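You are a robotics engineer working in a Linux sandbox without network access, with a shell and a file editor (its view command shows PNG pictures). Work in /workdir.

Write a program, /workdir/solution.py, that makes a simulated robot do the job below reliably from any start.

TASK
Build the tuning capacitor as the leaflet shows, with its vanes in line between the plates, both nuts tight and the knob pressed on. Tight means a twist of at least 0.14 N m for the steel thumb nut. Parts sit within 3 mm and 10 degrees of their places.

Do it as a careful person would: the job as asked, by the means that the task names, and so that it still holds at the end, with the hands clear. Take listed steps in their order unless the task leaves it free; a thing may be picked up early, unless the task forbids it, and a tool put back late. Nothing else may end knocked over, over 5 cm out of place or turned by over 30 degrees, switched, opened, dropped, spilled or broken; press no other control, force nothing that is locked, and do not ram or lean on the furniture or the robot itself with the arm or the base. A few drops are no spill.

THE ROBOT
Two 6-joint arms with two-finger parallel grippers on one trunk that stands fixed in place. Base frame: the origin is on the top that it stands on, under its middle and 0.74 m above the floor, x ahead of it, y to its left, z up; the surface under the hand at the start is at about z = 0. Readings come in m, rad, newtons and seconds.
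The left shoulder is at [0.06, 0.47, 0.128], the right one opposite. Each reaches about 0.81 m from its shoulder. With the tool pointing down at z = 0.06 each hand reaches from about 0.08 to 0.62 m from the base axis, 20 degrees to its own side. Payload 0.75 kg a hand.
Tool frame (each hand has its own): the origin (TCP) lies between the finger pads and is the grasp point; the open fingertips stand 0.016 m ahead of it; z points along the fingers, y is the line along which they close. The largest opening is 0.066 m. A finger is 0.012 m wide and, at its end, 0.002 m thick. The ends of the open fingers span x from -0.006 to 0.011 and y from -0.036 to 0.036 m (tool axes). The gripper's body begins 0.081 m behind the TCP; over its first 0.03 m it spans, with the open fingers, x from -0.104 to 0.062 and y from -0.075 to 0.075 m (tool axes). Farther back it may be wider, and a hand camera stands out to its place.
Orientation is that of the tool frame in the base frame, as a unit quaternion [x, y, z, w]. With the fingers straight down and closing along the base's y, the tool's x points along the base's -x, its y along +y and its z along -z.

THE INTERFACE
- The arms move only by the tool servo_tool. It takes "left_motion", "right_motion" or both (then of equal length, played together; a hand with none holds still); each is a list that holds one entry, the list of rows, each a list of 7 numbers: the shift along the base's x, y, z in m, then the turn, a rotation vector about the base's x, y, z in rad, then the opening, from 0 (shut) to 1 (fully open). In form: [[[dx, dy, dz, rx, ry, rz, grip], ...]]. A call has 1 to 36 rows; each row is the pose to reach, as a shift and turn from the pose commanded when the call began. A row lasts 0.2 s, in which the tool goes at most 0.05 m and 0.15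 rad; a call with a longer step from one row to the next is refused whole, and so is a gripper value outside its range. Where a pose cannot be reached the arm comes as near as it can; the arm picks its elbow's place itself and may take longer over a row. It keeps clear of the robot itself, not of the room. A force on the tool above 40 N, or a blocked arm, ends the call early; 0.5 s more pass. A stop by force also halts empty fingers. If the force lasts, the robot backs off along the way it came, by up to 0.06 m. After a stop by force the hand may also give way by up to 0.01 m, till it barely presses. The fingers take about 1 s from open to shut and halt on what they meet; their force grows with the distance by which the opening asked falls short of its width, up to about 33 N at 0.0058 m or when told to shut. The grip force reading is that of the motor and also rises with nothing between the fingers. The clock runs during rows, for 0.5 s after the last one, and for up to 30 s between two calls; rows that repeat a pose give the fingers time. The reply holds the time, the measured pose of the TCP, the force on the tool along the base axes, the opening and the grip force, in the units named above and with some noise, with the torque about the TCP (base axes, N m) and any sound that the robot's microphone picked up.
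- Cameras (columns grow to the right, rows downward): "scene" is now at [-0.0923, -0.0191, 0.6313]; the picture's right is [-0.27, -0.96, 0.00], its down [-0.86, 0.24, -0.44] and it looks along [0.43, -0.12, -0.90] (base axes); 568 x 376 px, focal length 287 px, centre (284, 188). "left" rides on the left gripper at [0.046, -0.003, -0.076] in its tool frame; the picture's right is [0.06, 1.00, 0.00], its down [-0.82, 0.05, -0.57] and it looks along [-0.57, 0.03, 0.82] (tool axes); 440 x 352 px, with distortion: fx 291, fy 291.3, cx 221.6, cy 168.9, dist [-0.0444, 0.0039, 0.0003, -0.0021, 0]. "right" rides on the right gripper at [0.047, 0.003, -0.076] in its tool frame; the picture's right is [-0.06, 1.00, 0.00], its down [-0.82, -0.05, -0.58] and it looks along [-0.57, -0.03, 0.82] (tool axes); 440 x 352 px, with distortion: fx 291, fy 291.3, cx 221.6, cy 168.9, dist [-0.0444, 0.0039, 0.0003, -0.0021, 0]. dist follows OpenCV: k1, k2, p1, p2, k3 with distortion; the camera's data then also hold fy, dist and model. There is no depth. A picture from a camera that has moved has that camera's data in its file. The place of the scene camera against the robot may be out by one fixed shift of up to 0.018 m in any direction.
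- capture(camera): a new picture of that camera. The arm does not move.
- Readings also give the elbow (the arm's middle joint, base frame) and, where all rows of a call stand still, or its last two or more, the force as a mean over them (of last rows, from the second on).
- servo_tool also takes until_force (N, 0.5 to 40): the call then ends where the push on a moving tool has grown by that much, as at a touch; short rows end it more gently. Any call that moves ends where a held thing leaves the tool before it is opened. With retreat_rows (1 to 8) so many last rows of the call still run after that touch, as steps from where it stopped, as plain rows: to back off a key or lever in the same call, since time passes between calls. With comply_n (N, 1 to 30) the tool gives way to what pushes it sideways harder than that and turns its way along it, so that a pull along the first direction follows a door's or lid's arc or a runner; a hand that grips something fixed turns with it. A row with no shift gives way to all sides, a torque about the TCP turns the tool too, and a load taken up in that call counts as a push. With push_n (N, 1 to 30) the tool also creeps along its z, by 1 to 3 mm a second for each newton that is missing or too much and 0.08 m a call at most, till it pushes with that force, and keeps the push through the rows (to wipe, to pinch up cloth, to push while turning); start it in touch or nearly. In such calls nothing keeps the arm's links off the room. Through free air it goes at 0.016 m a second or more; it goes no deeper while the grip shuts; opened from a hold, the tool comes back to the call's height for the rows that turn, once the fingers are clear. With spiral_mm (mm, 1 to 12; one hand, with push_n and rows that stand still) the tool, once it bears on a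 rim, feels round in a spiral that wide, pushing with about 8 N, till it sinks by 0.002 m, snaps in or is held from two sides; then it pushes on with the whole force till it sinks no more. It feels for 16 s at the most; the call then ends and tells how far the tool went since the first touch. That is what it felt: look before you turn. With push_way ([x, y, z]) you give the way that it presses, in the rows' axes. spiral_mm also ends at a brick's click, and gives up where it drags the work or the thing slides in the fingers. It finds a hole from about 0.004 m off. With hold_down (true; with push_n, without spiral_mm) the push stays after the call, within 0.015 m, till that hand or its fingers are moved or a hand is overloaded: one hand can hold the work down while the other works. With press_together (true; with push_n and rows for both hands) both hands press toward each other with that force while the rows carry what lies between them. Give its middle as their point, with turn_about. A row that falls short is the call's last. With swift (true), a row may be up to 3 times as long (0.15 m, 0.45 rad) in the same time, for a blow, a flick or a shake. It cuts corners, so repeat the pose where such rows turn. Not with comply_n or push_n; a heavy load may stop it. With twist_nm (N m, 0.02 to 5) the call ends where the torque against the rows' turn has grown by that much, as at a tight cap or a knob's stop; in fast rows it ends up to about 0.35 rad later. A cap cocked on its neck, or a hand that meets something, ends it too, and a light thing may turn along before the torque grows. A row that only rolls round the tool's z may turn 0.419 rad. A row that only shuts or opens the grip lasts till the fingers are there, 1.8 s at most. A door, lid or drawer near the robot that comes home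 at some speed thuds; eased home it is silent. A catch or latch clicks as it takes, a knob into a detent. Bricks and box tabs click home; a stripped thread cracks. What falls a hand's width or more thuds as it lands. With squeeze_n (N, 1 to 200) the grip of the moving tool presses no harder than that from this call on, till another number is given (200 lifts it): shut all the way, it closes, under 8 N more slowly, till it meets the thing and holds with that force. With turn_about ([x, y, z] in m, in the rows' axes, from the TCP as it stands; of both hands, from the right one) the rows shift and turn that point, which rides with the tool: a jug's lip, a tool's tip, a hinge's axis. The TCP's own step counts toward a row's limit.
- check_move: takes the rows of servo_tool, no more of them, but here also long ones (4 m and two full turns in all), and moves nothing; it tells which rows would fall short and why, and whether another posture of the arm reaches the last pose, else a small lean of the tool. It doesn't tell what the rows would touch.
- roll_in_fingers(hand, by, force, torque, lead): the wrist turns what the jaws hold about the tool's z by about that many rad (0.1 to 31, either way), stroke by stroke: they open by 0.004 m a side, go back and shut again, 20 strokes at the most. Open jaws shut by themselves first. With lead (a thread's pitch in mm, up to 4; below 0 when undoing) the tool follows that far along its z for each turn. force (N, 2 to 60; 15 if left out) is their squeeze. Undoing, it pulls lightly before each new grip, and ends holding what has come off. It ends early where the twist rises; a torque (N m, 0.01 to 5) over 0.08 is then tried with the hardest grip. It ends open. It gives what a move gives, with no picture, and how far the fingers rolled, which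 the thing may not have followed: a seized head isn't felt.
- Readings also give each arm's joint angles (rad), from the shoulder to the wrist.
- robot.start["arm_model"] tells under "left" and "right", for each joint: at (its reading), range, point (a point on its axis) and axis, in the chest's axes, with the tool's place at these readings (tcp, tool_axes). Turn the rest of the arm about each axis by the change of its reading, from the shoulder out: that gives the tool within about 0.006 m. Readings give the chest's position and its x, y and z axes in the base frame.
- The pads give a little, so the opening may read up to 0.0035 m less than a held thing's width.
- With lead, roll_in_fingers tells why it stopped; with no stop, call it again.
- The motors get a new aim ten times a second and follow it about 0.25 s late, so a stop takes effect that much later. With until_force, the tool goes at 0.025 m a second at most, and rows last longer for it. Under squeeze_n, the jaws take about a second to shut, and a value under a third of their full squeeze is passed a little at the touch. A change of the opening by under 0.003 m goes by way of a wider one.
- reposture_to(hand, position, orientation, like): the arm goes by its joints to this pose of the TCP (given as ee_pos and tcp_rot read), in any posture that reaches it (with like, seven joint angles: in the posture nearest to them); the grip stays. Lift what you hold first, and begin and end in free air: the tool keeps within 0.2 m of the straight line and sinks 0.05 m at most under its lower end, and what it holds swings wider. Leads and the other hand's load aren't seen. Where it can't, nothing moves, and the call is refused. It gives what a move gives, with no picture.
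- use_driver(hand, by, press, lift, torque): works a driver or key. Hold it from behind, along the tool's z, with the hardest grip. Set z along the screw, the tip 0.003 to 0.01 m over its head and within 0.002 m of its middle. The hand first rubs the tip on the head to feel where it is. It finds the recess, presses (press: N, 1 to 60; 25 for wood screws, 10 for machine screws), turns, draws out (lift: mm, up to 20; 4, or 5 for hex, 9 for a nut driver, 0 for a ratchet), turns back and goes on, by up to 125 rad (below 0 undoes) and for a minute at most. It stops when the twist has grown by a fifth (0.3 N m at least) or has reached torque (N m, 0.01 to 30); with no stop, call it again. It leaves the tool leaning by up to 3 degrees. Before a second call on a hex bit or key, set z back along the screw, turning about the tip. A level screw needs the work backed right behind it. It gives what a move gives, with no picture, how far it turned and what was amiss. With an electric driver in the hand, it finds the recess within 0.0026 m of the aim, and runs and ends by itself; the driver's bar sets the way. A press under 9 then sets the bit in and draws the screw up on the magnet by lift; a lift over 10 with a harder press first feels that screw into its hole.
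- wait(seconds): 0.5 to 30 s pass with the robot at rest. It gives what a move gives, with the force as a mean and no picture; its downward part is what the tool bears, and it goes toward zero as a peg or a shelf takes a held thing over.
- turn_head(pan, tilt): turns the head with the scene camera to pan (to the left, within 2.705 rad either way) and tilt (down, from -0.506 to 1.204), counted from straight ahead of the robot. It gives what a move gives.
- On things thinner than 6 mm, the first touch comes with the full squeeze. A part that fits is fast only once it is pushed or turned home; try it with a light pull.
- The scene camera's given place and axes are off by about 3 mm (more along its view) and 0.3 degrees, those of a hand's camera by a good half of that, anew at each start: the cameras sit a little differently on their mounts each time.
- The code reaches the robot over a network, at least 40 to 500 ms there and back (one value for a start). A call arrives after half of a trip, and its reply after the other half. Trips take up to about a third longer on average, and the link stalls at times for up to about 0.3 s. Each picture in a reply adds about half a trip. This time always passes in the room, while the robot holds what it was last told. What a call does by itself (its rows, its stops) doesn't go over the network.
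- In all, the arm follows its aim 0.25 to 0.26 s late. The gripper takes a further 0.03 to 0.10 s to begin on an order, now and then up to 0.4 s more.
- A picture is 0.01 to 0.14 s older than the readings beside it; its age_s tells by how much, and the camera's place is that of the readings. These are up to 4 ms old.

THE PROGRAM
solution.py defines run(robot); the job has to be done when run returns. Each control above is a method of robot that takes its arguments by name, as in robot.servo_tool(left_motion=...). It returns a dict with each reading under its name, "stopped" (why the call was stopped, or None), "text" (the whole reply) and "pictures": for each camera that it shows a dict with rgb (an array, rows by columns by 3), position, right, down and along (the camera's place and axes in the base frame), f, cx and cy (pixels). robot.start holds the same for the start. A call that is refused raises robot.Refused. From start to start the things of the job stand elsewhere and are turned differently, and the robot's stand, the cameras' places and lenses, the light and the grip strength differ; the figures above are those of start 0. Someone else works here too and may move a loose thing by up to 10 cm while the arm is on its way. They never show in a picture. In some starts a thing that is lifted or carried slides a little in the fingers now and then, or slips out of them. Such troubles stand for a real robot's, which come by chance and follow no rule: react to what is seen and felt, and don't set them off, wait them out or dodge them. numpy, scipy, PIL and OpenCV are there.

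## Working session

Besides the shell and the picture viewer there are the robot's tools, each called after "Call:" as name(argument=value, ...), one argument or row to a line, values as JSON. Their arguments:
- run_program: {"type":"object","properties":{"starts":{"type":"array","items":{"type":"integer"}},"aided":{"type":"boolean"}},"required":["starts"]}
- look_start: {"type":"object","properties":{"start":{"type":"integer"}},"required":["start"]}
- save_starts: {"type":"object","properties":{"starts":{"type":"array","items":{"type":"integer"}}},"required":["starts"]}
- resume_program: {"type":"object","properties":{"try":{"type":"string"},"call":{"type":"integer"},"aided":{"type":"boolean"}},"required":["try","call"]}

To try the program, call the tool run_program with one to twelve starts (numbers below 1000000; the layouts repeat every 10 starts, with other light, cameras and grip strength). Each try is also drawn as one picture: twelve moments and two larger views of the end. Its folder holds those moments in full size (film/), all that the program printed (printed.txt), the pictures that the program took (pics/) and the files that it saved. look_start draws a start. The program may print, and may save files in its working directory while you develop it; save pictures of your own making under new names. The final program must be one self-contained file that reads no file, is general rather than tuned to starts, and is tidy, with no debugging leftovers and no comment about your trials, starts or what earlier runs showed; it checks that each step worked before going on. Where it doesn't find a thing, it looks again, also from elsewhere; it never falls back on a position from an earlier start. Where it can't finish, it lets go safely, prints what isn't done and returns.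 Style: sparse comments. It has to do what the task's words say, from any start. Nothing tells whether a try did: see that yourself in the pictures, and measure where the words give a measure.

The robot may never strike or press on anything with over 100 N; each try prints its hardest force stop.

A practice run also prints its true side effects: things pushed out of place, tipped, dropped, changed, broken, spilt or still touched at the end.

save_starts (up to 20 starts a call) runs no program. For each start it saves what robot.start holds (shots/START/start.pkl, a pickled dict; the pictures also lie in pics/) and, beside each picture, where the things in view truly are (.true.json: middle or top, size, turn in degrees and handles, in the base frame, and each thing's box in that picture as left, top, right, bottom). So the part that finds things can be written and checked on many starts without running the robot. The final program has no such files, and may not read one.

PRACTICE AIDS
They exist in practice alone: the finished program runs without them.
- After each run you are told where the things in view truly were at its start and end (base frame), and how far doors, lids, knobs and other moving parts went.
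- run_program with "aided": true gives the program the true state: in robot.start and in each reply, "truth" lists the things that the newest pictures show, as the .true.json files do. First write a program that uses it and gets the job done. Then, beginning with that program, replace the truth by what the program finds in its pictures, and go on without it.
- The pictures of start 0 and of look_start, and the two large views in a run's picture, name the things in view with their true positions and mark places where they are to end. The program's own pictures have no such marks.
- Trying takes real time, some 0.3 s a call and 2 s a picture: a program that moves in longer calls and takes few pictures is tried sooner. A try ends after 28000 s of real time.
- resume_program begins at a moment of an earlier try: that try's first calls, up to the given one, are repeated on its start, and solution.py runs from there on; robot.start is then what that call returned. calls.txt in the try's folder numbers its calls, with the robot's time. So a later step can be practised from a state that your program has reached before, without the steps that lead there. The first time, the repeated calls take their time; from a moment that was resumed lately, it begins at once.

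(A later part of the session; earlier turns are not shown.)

```bash
cd /workdir; cat src/50_world.py
```

```text
# ---------------------------------------------------------------- calibration

class Calibration:
    """A Kalman filter over both arms' errors and the foot's pose, fed by pictures of the foot."""
    ARM = np.r_[0.015, 0.012, 0.012, 0.04, 0.035, 0.035, 0.015, 0.015, 0.1, [0.8 * MM] * 3, [0.003] * 3]
    LOCAL = spread(0.1, 0.12, 0.04, 0.03)

    def __init__(self, arms, foot):
        self.arms, self.foot = arms, foot
        self.restart()

    def block(self, arm):
        first = 15 * self.arms.index(arm)
        return slice(first, first + 15)

    def restart(self):
        self.P = np.diag(np.r_[self.ARM, self.ARM, np.zeros(6)] ** 2)
        self.P[30:, 30:] = spread(12, 0.3, 0.03, 2)

    def predict(self, view, T):
        """A thing's pose in a hand camera's axes, and how the arm's errors change it."""
        arm = view.arm
        seen = inv(arm.camera(view.q)) @ T
        slope = [log6(inv(seen) @ inv(arm.camera(view.q, arm.errors + d)) @ T) / 1e-5 for d in 1e-5 * np.eye(15)]
        return seen, np.stack(slope, 1)

    def loosened(self, xy, yaw):
        """The covariance with room for the foot to have been pushed."""
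        P = self.P.copy()
        P[30:, 30:] += spread(xy, 0, 0, yaw)
        return P

    def update(self, view, model, rough=False):
        prior, slope = self.predict(view, self.foot)
        J = np.zeros((6, 36))
        J[:, self.block(view.arm)], J[:, 30:] = slope, np.eye(6)
        for P, least_score, least_count in ((self.P, 0.45, 30), (self.loosened(6, 4), 0.62, 70)):
            S = J @ P @ J.T + self.LOCAL
            trials = [np.eye(4)]
            if rough or S[0, 0] + S[1, 1] > (4 * MM) ** 2:
                turns = [spin(angle * DEG) for angle in (0, -4, 4, -8, 8)]
                trials.append(inv(prior) @ search(view, Model(FOOT_BODY, model.blockers), prior, S, 45, turns).T)
            found = search(view, model, prior, S, 6, trials)
            if found.score > least_score and found.count > least_count and found.cost < 60:
                gain = P @ J.T @ np.linalg.inv(S)
                self.correct(view.arm, gain @ log6(inv(prior) @ found.T), P - gain @ (S - found.cov) @ gain.T)
                view.T = view.arm.camera(view.q)
                return True
        return False

    def correct(self, viewer, step, P):
        for arm in self.arms:
            arm.errors = arm.errors + step[self.block(arm)]
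        self.foot, self.P = self.foot @ exp6(step[30:]), P
        self.P[self.block(viewer), self.block(viewer)] += np.diag((0.003 * self.ARM) ** 2)


# ---------------------------------------------------------------- the bench, and getting about over it

class Item:
    """A part with its pose and that pose's covariance."""

    def __init__(self, kind, T, cov=None, score=0.0):
        self.kind, self.T, self.cov, self.score = kind, T, cov, score

    @property
    def place(self):
        return act(self.T, self.kind.middle)[:2]

    def solids(self):
        return self.kind.model.at(self.T)

    def covers(self, point, margin):
        hull = cv2.convexHull(np.float32(act(self.T, self.kind.standing.corners())[:, :2]))
        return cv2.pointPolygonTest(hull, (float(point[0]), float(point[1])), True) > -margin

    def matches(self, other, within):
        return self.kind.upright is other.kind.upright and np.linalg.norm(self.place - other.place) < within


class Bench:
    """Knows where things stand and moves the hands over them."""
    CEILING = 0.152
    GLANCES = [(0, 0, 0), (-0.055, 0, 0), (0, 0, 0.7), (0, 0, -0.7), (-0.02, 0.04, 0), (-0.02, -0.04, 0),
               (0, 0, 1.5), (0, 0, -1.5)]

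    def __init__(self, robot):
        self.robot = robot
        self.arms = [Arm(robot, 'left'), Arm(robot, 'right')]
        self.items, self.built, self.fixtures = [], [], MAST.at(np.eye(4))
        self.board = self.calibration = None
        self.todo = seats()

    @property
    def foot(self):
        return self.calibration.foot

    def stack(self):
        """The solids of the parts that have been put on, in the foot's axes."""
        return [solid for item in self.built for solid in item.solids()]

    def assembly(self):
        return [(s, self.foot @ T) for s, T in FOOT.standing.solids + self.stack()]

    def room(self, without=None):
        loose = [s for item in self.items if item is not without for s in item.solids()]
        return Room(BOARD.model.at(self.board) + self.assembly() + self.fixtures + loose)

    def beyond_board(self, points):
        local = (np.atleast_2d(points)[:, :2] - self.board[:2, 3]) @ self.board[:2, :2]
        return (np.abs(local) - BOARD.model.corners()[:, :2].max(0)).max(1)

    def grounds(self, point, margin=0.0):
        """The heights of what may be under this point."""
        out = self.beyond_board(point)[0]
        return [z for z, possible in ((BOARD.height, out < margin), (0.0, out >= -margin)) if possible]

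    def lifted(self, arm, tool):
        points = hand_shape(66)[0]
        if arm.held:
            points = np.vstack([points, act(arm.held.T, arm.held.kind.model.corners())])
        return shift(z=max(0.0, self.CEILING - act(tool, points)[:, 2].min())) @ tool

    def way(self, arm, goal):
        stops = [self.lifted(arm, arm.tool()), self.lifted(arm, goal), goal]
        return [T for T, before in zip(stops, [arm.tool()] + stops)
                if T is goal or np.abs(gap(before, T)).max() > 3 * MM]

    def go(self, arm, *goals, **options):
        arrived = arm.move(*goals, **options)
        if arm.held and arm.width < arm.held.kind.width - 6 * MM:
            raise Trouble(f'the {arm.held.kind.name} slipped out of the fingers')
        if not arrived:
            raise Trouble(f'the {arm.side} arm did not arrive: {arm.reply["stopped"] or "it fell short"}')

    def park(self, arm):
        side = np.sign(arm.shoulder[1])
        goal = pointing_down(arm.shoulder[0] + 0.17, arm.shoulder[1] - 0.09 * side, 0.25, -0.5 * side)
        if apart(arm.tool(), goal) > 0.03 or arm.tool()[2, 3] < 0.22:
            self.go(arm, *self.way(arm, self.lifted(arm, goal)))

    def make_way(self, arm):
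        self.park(self.arms[1 - self.arms.index(arm)])

    def travel(self, arm, goal, **options):
        """Goes to a pose over the top of everything, with the other arm out of the way."""
        self.make_way(arm)
        self.go(arm, *self.way(arm, goal), **options)

    def possible(self, arm, goal):
        """Whether the arm can travel to a pose; the other arm is parked for the test."""
        try:
            path = arm.route(self.way(arm, goal))
        except Trouble:
            return False
        self.make_way(arm)
        return arm.can(path)

    def glances(self, arm, place, back, yaw=None):
        """Pictures of a place from above everything, each taken from elsewhere."""
        toward = place - arm.shoulder[:2]
        for heading in [yaw] * (yaw is not None) + [np.arctan2(toward[1], toward[0])]:
            for farther, aside, turn_by in self.GLANCES:
                goal = self.lifted(arm, pointing_down(*place, 0, heading + turn_by) @ shift(back + farther, aside))
                if self.room().clearance(goal, FULL_OPEN) > 0.008 and self.possible(arm, goal):
                    self.travel(arm, goal, grip=FULL_OPEN, rest=2 * (arm.width < 0.06))
                    yield arm.look()


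# ---------------------------------------------------------------- finding things

class Finder(Bench):
    """Finds the foot, the board, the leaflet and the loose parts."""
    KINDS = [PLATE, END_PLATE, VANE, KNOB, SHAFT, SLEEVE, NUT]
    TIPPED = [pose(turn([a * DEG, b * DEG, 0])) for a, b in ((0, 0), (0, 11), (0, -11), (0, 22), (0, -22), (7, 0), (-7, 0))]

    def __init__(self, robot):
        super().__init__(robot)
        self.eye = self.plan_view = None
        self.homes, self.misses = [], []

    def overview(self):
        for arm in self.arms:
            self.park(arm)
        return View(self.robot.capture(camera='scene')['pictures']['scene'])

    def locate(self, view, model, yaws, z, centres, step, least):
        """The pose of a large thing that stands near one of these centres, or None."""
        rows = np.vstack([scan(view, model, yaws, z, centre, 0.25, step) for centre in centres])
        fits = [fit(view, model, inv(view.T) @ shift(x, y, z) @ spin(yaw), spread(6, 6, 0.4, 3))
                for _, x, y, yaw in rows[np.argsort(-rows[:, 0])[:5]]]
        found = max(fits, key=lambda found: found.score * found.count / (found.count + 40))
        T = view.T @ found.T
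        return shift(T[0, 3], T[1, 3], z) @ spin(yaw_of(T)) if found.score > least else None

    def find_foot(self):
        centres = [(x, y) for x in (0.15, 0.4) for y in (-0.25, 0, 0.25)]
        for pan, tilt in ((-0.15, 1.15), (0.35, 1.0), (-0.6, 1.0)):
            self.robot.turn_head(pan=pan, tilt=tilt)
            foot = self.locate(self.overview(), FOOT.standing, FOOT.yaws(5 * MM), BOARD.height, centres, 3 * MM, 0.7)
            if foot is not None:
                return foot
        raise Stuck('the foot is nowhere to be seen')

    def calibrate(self):
        for arm in self.arms:
            self.park(arm)
            for turn_by in (0.0, 0.7, 0.7, -2.1, -0.7):
                if turn_by or arm.width < 0.06:
                    self.go(arm, arm.tool() @ spin(turn_by), grip=FULL_OPEN, rest=4)
                if arm.find_fingers(arm.look()):
                    break
            else:
                raise Stuck(f'the {arm.side} camera does not show the fingers')
        self.calibration = Calibration(self.arms, self.find_foot())
        views = []
        for arm in self.arms:
            toward = self.foot[:2, 3] - arm.shoulder[:2]
            heading, side = np.arctan2(toward[1], toward[0]), np.sign(arm.shoulder[1])
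            for yaw, back, z, lean in ((0.3, 0.09, 0.2, 0), (1.3, 0.07, 0.17, 0), (-1.3, 0.08, 0.17, 0),
                                       (-0.2, 0.15, 0.175, 0.35), (0, 0.045, 0.165, 0)):
                for nearer in np.arange(0, 0.4, 0.02):
                    goal = pointing_down(*(self.foot[:2, 3] - nearer * toward), z, heading + side * yaw)
                    goal = goal @ shift(back) @ pitch(-lean)
                    if arm.joints(goal) is not None and arm.joints(goal)[2] > 0.7:
                        self.travel(arm, goal)
                        views.append(arm.look())
                        self.calibration.update(views[-1], FOOT.standing, rough=True)
                        break
        self.calibration.restart()
        good = [view.arm for view in views if self.calibration.update(view, FOOT.standing)]
        if any(good.count(arm) < 3 for arm in self.arms):
            raise Stuck('the hand cameras do not show the foot well enough')
        return views

    def prepare(self):
        """Calibrates the arms and cameras on the foot, and takes stock."""
        views, view = self.calibrate(), self.overview()
        found = search(view, FOOT.standing, inv(view.T) @ self.foot, spread(12, 10, 0.15, 0.7), 14)
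        self.eye = view.T = self.foot @ inv(found.T) if found.score > 0.5 else view.T
        self.find_furniture(view)
        for arm in self.arms:
            arm.balance = self.white_balance([view for view in views if view.arm is arm])
        self.survey(view)
        self.homes = [Item(item.kind, item.T) for item in self.items]

    def find_furniture(self, view):
        prior = inv(view.T) @ self.foot @ shift(z=-BOARD.height)
        found = search(view, BOARD.model, prior, spread(40, 0.5, 0.1, 3), 30, [spin(a * DEG) for a in (0, -4, 4, 90)])
        if found.score < 0.5:
            raise Stuck('the board under the foot is not to be seen')
        T = view.T @ found.T
        self.board = shift(T[0, 3], T[1, 3]) @ spin(yaw_of(T))
        behind = [self.board[:2, 3] + (0.27, y) for y in (-0.12, 0.12)]
        leaflet = self.locate(view, LEAFLET.model, np.arange(-20, 21) * DEG, 0.0, behind, 4 * MM, 0.55)
        if leaflet is not None:
            self.fixtures += LEAFLET.model.at(leaflet)

    def white_balance(self, views):
        """Colour gains that make the board grey."""
        grid = np.stack(np.meshgrid(*[np.linspace(-0.95, 0.95, 40)] * 2, [1.0]), -1).reshape(-1, 3)
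        points = act(self.board, grid * BOARD.model.corners().max(0))
        points = points[np.linalg.norm(points[:, :2] - self.foot[:2, 3], axis=1) > 0.11]
        colours = np.vstack([view.sample(uv[None])[0][view.sees(uv)] for view in views for uv in [view.project(points)]])
        shares = np.median(colours / colours.mean(1, keepdims=True).clip(1), 0)
        return np.float32(1 / shares)

    def foot_model(self):
        return FOOT.standing.behind(self.stack())

    def scene(self):
        """A picture of the scene camera; a foot that it shows to have moved is found anew."""
        view, model = self.overview(), self.foot_model()
        view.T = self.eye
        if fit(view, model, inv(view.T) @ self.foot, spread(1, 1, 0.1, 0.5)).score < 0.6:
            foot = self.locate(view, model, FOOT.yaws(5 * MM), BOARD.height, [self.foot[:2, 3]], 3 * MM, 0.65)
            if foot is not None:
                self.calibration.foot, self.calibration.P = foot, self.calibration.loosened(4, 2)
        return view

    def tiles(self, view, kind, centre, radius):
        """Middles and sizes of the squares in which to look for a part."""
        if kind.tint:
            places = blobs(view, kind.tint, 0.018, *((200, 900) if kind is SHAFT else (20, 500)))
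            if kind is SHAFT:
                places = places + 9 * MM * unit((places - view.T[:3, 3]) * [1, 1, 0])
            return [(p[:2], 0.024) for p in places if np.linalg.norm(p[:2] - centre) < radius]
        count = int(2 * radius / 0.15) + 1
        size = 2 * radius / count
        offsets = (np.arange(count) + 0.5) * size - radius
        return [(centre + (x, y), size) for x in offsets for y in offsets]

    def spot(self, view, kind, centre, radius):
        """Parts of one kind that a picture shows within a circle, the likeliest first."""
        far = view.T[2, 3] > 0.45
        found, margin = [], 0.2 if self.homes else 0.13
        for form in [kind] + ([LYING[kind]] if kind in LYING and not far else []):
            step = (2.5 if form.flat else 1.5) * MM * (1 if far else 0.65)
            for place, size in self.tiles(view, form, centre, radius):
                rim = np.c_[ring(*place, size / 3, 8), np.full(8, 0.015)]
                if self.beyond_board(rim).min() > margin or not view.sees(view.project(rim)).any():
                    continue
                if far and kind.tint:
                    found.append(self.guess(view, kind, place))
                    continue
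                for ground in self.grounds(place, size / 2):
                    for z in ground + np.array(kind.raised[:1] if far else kind.raised):
                        for merit, x, y, yaw in scan(view, form.standing, form.yaws(1.6 * step), z, place, size, step):
                            if merit > 0.28 and ground in self.grounds(np.array([x, y]), 8 * MM):
                                found += [self.judge(view, form, shift(x, y, z) @ spin(yaw + other))
                                          for other in np.arange(4 if form.period == np.pi else 1) * np.pi / 2]
        kept = []
        for item in sorted(found, key=lambda item: -item.score):
            if item.score > (0.85 if far else 0.5) and self.beyond_board(item.place)[0] < margin:
                if not any(item.matches(other, 0.65 * kind.width + 3 * MM) for other in kept):
                    kept.append(item)
        return kept

    def guess(self, view, kind, place):
        """A part of which only a patch of colour shows."""
        z = self.grounds(place)[0]
        if kind is not SHAFT:
            place = view.on_level(view.project(np.r_[place, 0.018]), z + kind.height / 2)[0]
        return Item(kind, shift(place[0], place[1], z), spread(4, 1, 0.2, 0.1), 0.9)

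    def judge(self, view, kind, T):
        """Fits a part that rests level, or else one that has come down on something."""
        model, prior = kind.standing.behind(self.fixtures, T), inv(view.T) @ T
        cov = spread(3, 1.2, 1.0 if kind is SHAFT else 0.25, 8 if kind.period else 0.1)
        found = fit(view, model, prior, cov, reaches=(2, 1.5, 1.5) if view.T[2, 3] > 0.45 else (3, 2, 1.5, 1.5))
        if kind.flat and self.homes and 0.35 < found.score < 0.85:
            tipped = search(view, model, prior, spread(4, 6, 10, 8), 5, self.TIPPED)
            lowest = act(view.T @ tipped.T, kind.model.corners())[:, 2].min()
            if tipped.score > found.score + 0.12 and tilt_of(view.T @ tipped.T) < 35 * DEG and lowest > -8 * MM:
                found = tipped
        score = found.score * min(1, found.count / max(1, len(shown_edges(kind.standing, found.T))) / 0.6)
        if kind is VANE:
            uv = view.px(act(found.T, np.c_[ring(0.024, 0, 0.011, 12) * [1, 2], np.zeros(12)]))
            copper = has_tint(view, view.sample(uv[None]), COPPER)[0][view.sees(uv)]
            score = min(1, score * (0.6 + 0.55 * copper.sum() / max(1, len(copper))))
        return Item(kind, view.T @ found.T, found.cov, score)

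    def confirm(self, view, item, eye):
        """The part as a second picture shows it, which also tells how high it lies; or None."""
        ray = np.r_[unit(act(inv(item.T), eye)), 0, 0, 0]
        cov = item.cov + (8 * MM) ** 2 * np.outer(ray, ray) + spread(0.5, 0.5, 0.3, 0.3)
        found = search(view, item.kind.standing.behind(self.assembly(), item.T), inv(view.T) @ item.T, cov, 8)
        T = view.T @ found.T
        if found.score < 0.5 or not -0.011 < T[2, 3] < 0.05:
            return None
        levels = [ground + raised for ground in self.grounds(item.place, 0.012) for raised in item.kind.raised]
        level = min(levels, key=lambda z: abs(z - T[2, 3]))
        if abs(level - T[2, 3]) > 6.5 * MM or tilt_of(T) > 3 * DEG:
            return Item(item.kind, T, found.cov + spread(0.5, 1, 0.2, 0.1), found.score)
        return self.judge(view, item.kind, shift(*view.on_level(view.project(T[:3, 3]), level)[0]) @ spin(yaw_of(T)))

    def sighted(self, view, kind, centre, radius):
        """Parts of one kind in a picture, but for those that would lie within something else."""
        view.hide_solids(self.assembly() + [(s, T) for s, T in self.fixtures if kind is not SHAFT or s is not HOLDER], 2)
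        others = [Item(FOOT, self.foot)] + [item for item in self.items if item.kind.upright is not kind]
        return [item for item in self.spot(view, kind, centre, radius)
                if kind.flat and item.score > 0.8 or not any(other.covers(item.place, 2 * MM) for other in others)]

    def note(self, found):
        self.items = [item for item in self.items if not any(item.matches(new, 0.012) for new in found)] + found

    def survey(self, view=None):
        """Takes stock of the loose parts with the scene camera."""
        view = self.plan_view = view or self.scene()
        view.balance = self.white_balance([view])
        known, self.items = self.items, []
        for kind in self.KINDS:
            if any(seat.kind is kind for seat in self.todo):
                self.items += self.sighted(view, kind, self.board[:2, 3], 0.45)
        self.items += [item for item in known if not any(item.matches(new, 0.02) for new in self.items)]

    def seek(self, kind, place):
        """Looks round a place with the nearer hand's camera."""
        for arm in sorted(self.arms, key=lambda arm: np.linalg.norm(place - arm.shoulder[:2])):
            for view in self.glances(arm, place, 0.07):
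                self.note(self.sighted(view, kind, place, 0.11))
                return

    def comb(self, kind, around):
        """Searches the bench for a part, yielding after each look."""
        yield self.survey()
        grid = [self.board[:2, 3] + (x, y) for x in np.linspace(-0.2, 0.16, 4) for y in np.linspace(-0.33, 0.33, 6)]
        for place in sorted(grid + [around], key=lambda place: np.linalg.norm(place - around)):
            yield self.seek(kind, place)
        raise Stuck(f'no {kind.name} is to be found where it can be taken')

    def resting_places(self, item):
        """Where a part can be set down: rows of its middle's place, the height there and its yaw, if that matters."""
        others = [other for other in self.items if other is not item] + [Item(FOOT, self.foot)]
        homes = [home for home in self.homes if home.kind is item.kind and item.kind.flat
                 and not any(other.covers(home.place, 0.01) for other in others)]
        for home in sorted(homes, key=lambda home: np.linalg.norm(home.place - item.place)):
            yield home.place, home.T[2, 3], yaw_of(home.T)
        view, reach = self.plan_view, item.kind.radius + 0.018
        edges = np.max(view.edge_maps(), 0)
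        patch = np.vstack([ring(0, 0, r, 16) for r in np.linspace(0.003, reach, 8)])
        places = []
        for x in np.arange(-0.12, 0.121, 0.015):
            for y in np.arange(-0.25, 0.251, 0.015):
                place = act(self.board, [x, y, BOARD.height])
                uv = view.project(np.c_[patch, np.zeros(len(patch))] + place)
                if self.beyond_board(place)[0] < -reach and view.sees(uv).all():
                    if not any(other.covers(place, reach) for other in others):
                        u, v = np.rint(uv).astype(int).T + 80
                        busy = np.mean(edges[v, u] > 0.3)
                        places.append((10 * busy + np.linalg.norm(place - item.T[:3, 3]), place))
        for _, place in sorted(places, key=lambda row: row[0])[:200:4]:
            yield place[:2], BOARD.height, None
```

```bash
cd /workdir; cat src/60_skills.py
```

```text
# ---------------------------------------------------------------- taking parts up and setting them down

def lean_of(tool):
    """How far the fingers point toward where the camera looks."""
    return np.arctan2(-tool[2, 0], -tool[2, 2])


def leans(tool):
    return abs(lean_of(tool)) > 12 * DEG


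class Handler(Finder):
    """Chooses grips, picks parts up and watches them in the fingers."""
    STEADY = spread(0.3, 0.15, 0.3, 0.6)
    SLIDING = spread((1.5, 0.3), 4, (1, 5), 1)

    def __init__(self, robot):
        super().__init__(robot)
        self.failed = []

    def opening(self, kind):
        return min(FULL_OPEN, kind.width + (10 if kind.flat else 9) * MM)

    def hand_cost(self, arm, tool, width, room):
        """How awkward a pose of the hand is; None where it cannot be taken."""
        clearance = room.clearance(tool, width)
        if clearance < 0.8 * MM or arm.joints(shift(z=0.025) @ tool) is None:
            return None
        joints = [arm.joints(tool), arm.passing(self.lifted(arm, shift(z=0.02) @ tool))]
        if any(q is None for q in joints):
            return None
        corners = act(tool, hand_shape(round(width / MM))[0])
        inward = np.linalg.norm(corners[:-8, :2] - arm.shoulder[:2], axis=1).min()
        if inward < 0.085:
            return None
        overhang = max(0.0, self.beyond_board(corners[corners[:, 2] < 0.2]).max(initial=0))
        overhang *= 1 + 4 * abs(lean_of(tool))
        stretched = sum(max(0.0, 0.8 - min(q[k] for q in joints)) for k in (2, 4))
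        twisted = max(0.0, abs(joints[0][5]) - 2.2)
        cramped = 0.5 * max(0.0, 5 - clearance / MM) + max(0.0, 0.12 - inward) / 0.003
        return cramped + overhang / 0.03 + 5 * stretched + 3 * twisted

    def put_poses(self, arm, seat, in_tool, room):
        """Ways to hold a part over its seat: rows of cost, the seat's pose and the height of letting go."""
        options = []
        for T in [] if seat.stop and leans(inv(in_tool)) else seat.turns():
            for rise in (1 * MM, 4 * MM, 7 * MM):
                tool = self.foot @ shift(z=rise) @ T @ inv(in_tool)
                key = (arm.side, *(tool[:3] * 400).round().ravel())
                if key not in room.known:
                    room.known[key] = self.hand_cost(arm, tool, seat.kind.width + 6 * MM, room)
                if room.known[key] is not None:
                    askew = abs(wrap(yaw_of(inv(self.foot) @ tool @ DOWN)))
                    options.append((room.known[key] + 0.8 * askew + rise / 0.005, T, max(seat.stop, T[2, 3] + rise)))
        return sorted(options, key=lambda option: option[0])

    def clutter(self, view, item, tool):
        """How much the picture shows of other things where the fingertips would land."""
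        half = self.opening(item.kind) / 2
        pad = [(x * MM, side * (half + y * MM), 0.0165) for x in range(-5, 11) for y in range(-2, 6) for side in (1, -1)]
        uv = view.project(act(tool, pad))
        own = cv2.convexHull(np.float32(view.project(act(item.T, item.kind.standing.corners()))))
        uv = uv[view.sees(uv) & [cv2.pointPolygonTest(own, tuple(p), True) < -2.5 for p in uv.tolist()]]
        u, v = np.rint(uv).astype(int).T + 80
        return 8 * np.max([m[v, u] for m in view.edge_maps()], 0).clip(0.25).sum() / len(pad) - 2 * len(uv) / len(pad)

    def grips(self, item, arms, room, view=None):
        """Rows of cost, arm and grip (in the part's axes) for the ways to take hold of a part."""
        kind, options = item.kind, []
        for grip in kind.grips:
            penalty = 5 * (kind is kind.upright and leans(grip))
            if penalty and any(cost < penalty for cost, _, _ in options):
                continue
            tips = act(item.T @ grip, hand_shape(round(self.opening(kind) / MM))[0])
            tips = tips[tips[:, 2] < tips[:, 2].min() + 0.012]
            depth = max(self.grounds(tip, 4 * MM)[0] - tip[2] for tip in tips)
            grip = shift(z=np.clip(depth + 1.2 * MM, 0, 6.5 * MM)) @ grip
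            tool = item.T @ grip
            failures = sum(np.all(np.abs(gap(tool, T)) < [0.006] * 3 + [0.4] * 3) for T in self.failed)
            for arm in arms if failures < 2 else ():
                cost = self.hand_cost(arm, tool, self.opening(kind), room)
                if cost is not None:
                    cost += 0.3 * abs(arm.joints(tool)[5] - (arm.q[5] if view else 0)) + (arm.side == 'left')
                    if view is not None and not kind.flat:
                        cost += 3 * self.clutter(view, item, tool)
                    options.append((cost + penalty + 4 * failures, arm, grip))
        return options

    def best(self, item, options):
        for _, arm, grip in sorted(options, key=lambda option: option[0])[:16]:
            if self.possible(arm, item.T @ grip):
                return arm, grip
        return None

    def plan(self, item, seat, arms, view=None):
        """The best arm and grip for taking a part straight to its seat, or None."""
        if item.kind not in (seat.kind, LYING[SHAFT]):
            return None
        room, options = self.room(item), []
        for cost, arm, grip in self.grips(item, arms, room, view):
            puts = self.put_poses(arm, seat, inv(grip) @ item.kind.rest, room)
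            if puts:
                options.append((cost + puts[0][0], arm, grip))
        return self.best(item, options)

    def put_lean(self, item, grip):
        """The lean at which a part taken with this grip is set down, and what it then lacks of standing upright."""
        lean = lean_of(grip)
        if item.kind is item.kind.upright:
            return lean, 0.0
        put = 0.0 if abs(lean) < 0.1 else -35 * DEG if lean > 0 else 50 * DEG
        return put, np.pi / 2 - abs(lean - put)

    def plan_relay(self, item, arms, view=None):
        """The best arm and grip for setting a part down elsewhere, upright if that can be."""
        if item.kind.upright is SHAFT:
            return None
        return self.best(item, [(cost + 6 * self.put_lean(item, grip)[1], arm, grip)
                                for cost, arm, grip in self.grips(item, arms, self.room(item), view)])

    def clear_height(self, poses, width, room):
        """The least rise at which the hand can pass through these poses."""
        between = [pose(A[:3, :3], A[:3, 3] + t * (B - A)[:3, 3])
                   for A, B in zip(poses, poses[1:]) for t in np.linspace(0, 1, 5)]
        for rise in np.arange(0, 0.12, 0.008):
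            if min(room.clearance(shift(z=rise) @ T, width) for T in between) > 7 * MM:
                return rise
        return None

    def refine(self, view, item, doubt):
        item.cov = item.cov + spread(doubt, 0.8 * doubt, 0.1, 0.1)
        model = item.kind.standing.behind(self.assembly(), item.T)
        found = search(view, model, inv(view.T) @ item.T, item.cov, 6)
        if found.score > 0.42:
            item.T, item.cov = view.T @ found.T, found.cov
        return found.score > 0.42

    def approach(self, arm, item, grip):
        """Looks at a part from two places above; returns it as they show it, with the last picture."""
        self.items.remove(item)
        seen = eye = None
        for view in islice(self.glances(arm, item.place, 0.06 + item.kind.radius / 3, yaw_of(item.T @ grip @ DOWN)), 3):
            found = seen and self.confirm(view, seen, eye)
            if found:
                self.note([found])
                return found, view
            seen = min(self.sighted(view, item.kind.upright, item.T[:2, 3], 0.035), default=None,
                       key=lambda seen: np.linalg.norm(seen.place - item.place) / 0.05 - seen.score)
            eye = view.T[:3, 3]
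        self.misses.append(item)
        return None, None

    def hover_over(self, arm, item, grip):
        """Measures a part from two places near by and ends above it; returns whether it is still there."""
        kind, room = item.kind, self.room(item)
        above = shift(z=kind.height + 0.012 - act(grip, hand_shape(66)[0])[:, 2].min()) @ grip
        for back in (0.015, 0.0) if kind.flat else (-0.022, 0.022, 0.0):
            near = above @ shift(back)
            rise = self.clear_height([item.T @ near, item.T @ above], FULL_OPEN, room)
            if rise is not None and self.possible(arm, shift(z=rise) @ item.T @ near):
                self.travel(arm, shift(z=rise) @ item.T @ near, grip=FULL_OPEN)
                if not self.refine(arm.look(), item, 0.25 + 2 * abs(lean_of(grip))):
                    return False
                self.go(arm, shift(z=rise) @ item.T @ above)
                return self.refine(arm.look(), item, 0.25)
        self.travel(arm, self.lifted(arm, item.T @ above), grip=self.opening(kind))
        return True

    def grasp(self, arm, item, grip):
        """Closes the fingers on a part and lifts it."""
        if not self.hover_over(arm, item, grip):
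            return False
        kind, tips, tool = item.kind, [TIPS[:3, 3]], item.T @ grip
        overlap = kind.height - act(grip, hand_shape(66)[0])[:, 2].min()
        over = shift(z=0.03 if kind is SHAFT else overlap + 0.004) @ tool
        if arm.tool()[2, 3] - over[2, 3] > 0.012:
            self.go(arm, arm.tool(), grip=self.opening(kind), rest=2)
        self.go(arm, over, grip=self.opening(kind), rest=2)
        arm.settle(over, tips, 1.0 * MM)
        self.go(arm, tool, speed=0.08, contact=overlap < 2.5 * MM)
        if arm.tool()[2, 3] - tool[2, 3] > 4.5 * MM:
            return False
        if overlap < 2.5 * MM:
            self.go(arm, shift(z=-3.5 * MM) @ tool, speed=0.03, contact=True)
        else:
            arm.settle(tool, tips, 1.2 * MM, 3)
        if not self.close_on(arm, item, grip):
            return False
        self.items.remove(item)
        if kind is SHAFT:
            self.fixtures.append((HOLDER, item.T))
            self.go(arm, shift(z=0.035) @ arm.tool(), speed=0.08)
        self.go(arm, self.lifted(arm, arm.tool()))
        return True

    def close_on(self, arm, item, grip):
        arm.jaws(0, squeeze_n=200)
        if abs(arm.width + 1.5 * MM - item.kind.width) > 3.5 * MM:
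            return False
        arm.held = Item(item.kind, inv(arm.tool()) @ item.T)
        arm.held.T[1, 3] = inv(grip)[1, 3]
        arm.held.origin = item.T
        self.regard(arm, spread(0.8, 0.25, 0.5, 2 if item.kind.period else 0.1))
        return True

    def regard(self, arm, cov=STEADY):
        """Looks how the part lies in the fingers; returns the picture with that part masked."""
        view, held = arm.look(), arm.held
        prior = arm.hand @ held.T
        rods = [(s, T) for s, T in self.assembly() if s in RODS or s in dict(SHAFT.model.solids)]
        model = held.kind.model.behind(rods, view.T @ prior)
        found = search(view, model, prior, cov, 2)
        pads = inv(held.T) @ TIPS @ shift(z=-4 * MM)
        sliding = adjoint(pads) @ self.SLIDING @ adjoint(pads).T + self.STEADY
        angles = (0, -2.5, 2.5, -5, 5, -8, 8, -12, 12) if held.kind.flat or held.kind is SHAFT else (0,)
        slid = search(view, model, prior, sliding, 30, [pads @ pitch(a * DEG) @ inv(pads) for a in angles], 4)
        points = shown_edges(model, prior)[:, :3]
        moved = np.linalg.norm(view.px(act(slid.T, points)) - view.px(act(prior, points)), axis=1)
        if moved.max(initial=0) > 3 and slid.score > 0.45 and slid.merit > found.merit + 0.06:
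            found = slid
        held.T, held.score = inv(arm.hand) @ found.T, found.score
        view.hide_solids(held.kind.model.at(view.T @ found.T), 3)
        held.view = view
        return view

    def let_go(self, arm, width):
        arm.jaws(width)
        arm.held = None
        self.go(arm, self.lifted(arm, arm.tool()))

    def set_down(self, arm, tool):
        held = arm.held
        self.travel(arm, shift(z=0.025) @ tool)
        self.go(arm, shift(z=0.006) @ tool, speed=0.08)
        arm.settle(shift(z=0.006) @ tool, [TIPS[:3, 3]], 1.5 * MM, 3)
        self.go(arm, tool, speed=0.03, contact=True)
        self.let_go(arm, self.opening(held.kind))

    def relay(self, arm, item, grip, seat):
        """Sets the held part down where it can be taken for its seat."""
        room, lean, held = self.room(), self.put_lean(item, grip)[0], arm.held
        hand = hand_shape(round(self.opening(held.kind) / MM))[0]
        for place, level, heading in self.resting_places(item):
            options = []
            for yaw in np.arange(24) * 15 * DEG:
                tool = pointing_down(0, 0, 0, yaw, lean)
                if heading is not None:
                    tool = spin(wrap(heading - yaw_of(tool @ held.T), np.pi)) @ tool
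                lowest = act(tool @ held.T, held.kind.model.corners())[:, 2].min() - level
                lowest = min(lowest, act(tool, hand)[:, 2].min() - MM - self.grounds(place)[0])
                tool = shift(*(place - act(tool @ held.T, held.kind.middle)[:2]), -lowest) @ tool
                cost = self.hand_cost(arm, tool, self.opening(held.kind), room)
                if cost is not None and not any(np.abs(tool - other).max() < 0.05 for _, other in options):
                    options.append((cost + 0.3 * np.abs(arm.joints(tool) - arm.q).sum(), tool))
            for _, tool in sorted(options, key=lambda option: option[0])[:6 if seat.kind.period else 1]:
                T = shift(*place, level) @ spin(yaw_of(tool @ held.T)) @ shift(*-seat.kind.middle[:2])
                moved = Item(seat.kind, T, spread(4, 1, 0.2, 0.1), 1.0)
                if self.possible(arm, tool) and self.plan(moved, seat, self.arms):
                    self.set_down(arm, tool)
                    self.items.append(moved)
                    return
        raise Trouble(f'there is no room to set the {seat.kind.name} down')

    def choose(self, seat):
        """A part for this seat, with the arm and the grip that suit it; one that may lie on others goes first."""
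        def missed(item):
            return sum(item.matches(miss, 0.012) for miss in self.misses)

        def doubt(item):
            off_board = np.clip(self.beyond_board(item.place)[0] / 0.01, 0, 1) + (self.beyond_board(item.place)[0] > 0.13)
            return 3 * missed(item) + off_board - round(item.score, 1) - np.sign(seat.T[1, 3]) * item.place[1]

        items = sorted((item for item in self.items if item.kind.upright is seat.kind and missed(item) < 2), key=doubt)
        strays = [item for item in items if item.kind.flat and not any(item.matches(home, 0.015) for home in self.homes)]
        for group in (strays, items):
            for planner in (lambda item: self.plan(item, seat, self.arms), lambda item: self.plan_relay(item, self.arms)):
                for item in group:
                    choice = planner(item)
                    if choice:
                        return (item, *choice)
        return None

    def pick(self, seat):
        """Takes up a part for this seat; returns the arm that holds it."""
        last, looks = self.foot[:2, 3], None
        for _ in range(12):
            while (chosen := self.choose(seat)) is None:
                looks = looks or self.comb(seat.kind, last)
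                next(looks)
            item, arm, grip = chosen
            last = item.place
            item, view = self.approach(arm, item, grip)
            if item is not None:
                direct = self.plan(item, seat, [arm], view) or self.plan(item, seat, self.arms)
                choice = direct or self.plan_relay(item, [arm], view) or self.plan_relay(item, self.arms)
                if choice is None:
                    self.misses.append(item)
                    continue
                arm, grip = choice
                if self.grasp(arm, item, grip):
                    if direct:
                        held = arm.held
                        held.kind, held.T, held.origin = seat.kind, held.T @ held.kind.rest, item.T @ held.kind.rest
                        return arm
                    self.relay(arm, item, grip, seat)
                    continue
                self.failed.append(item.T @ grip)
                self.items.remove(item)
                self.let_go(arm, max(arm.width, self.opening(seat.kind)))
            self.survey()
        raise Stuck(f'no {seat.kind.name} could be picked up')
```

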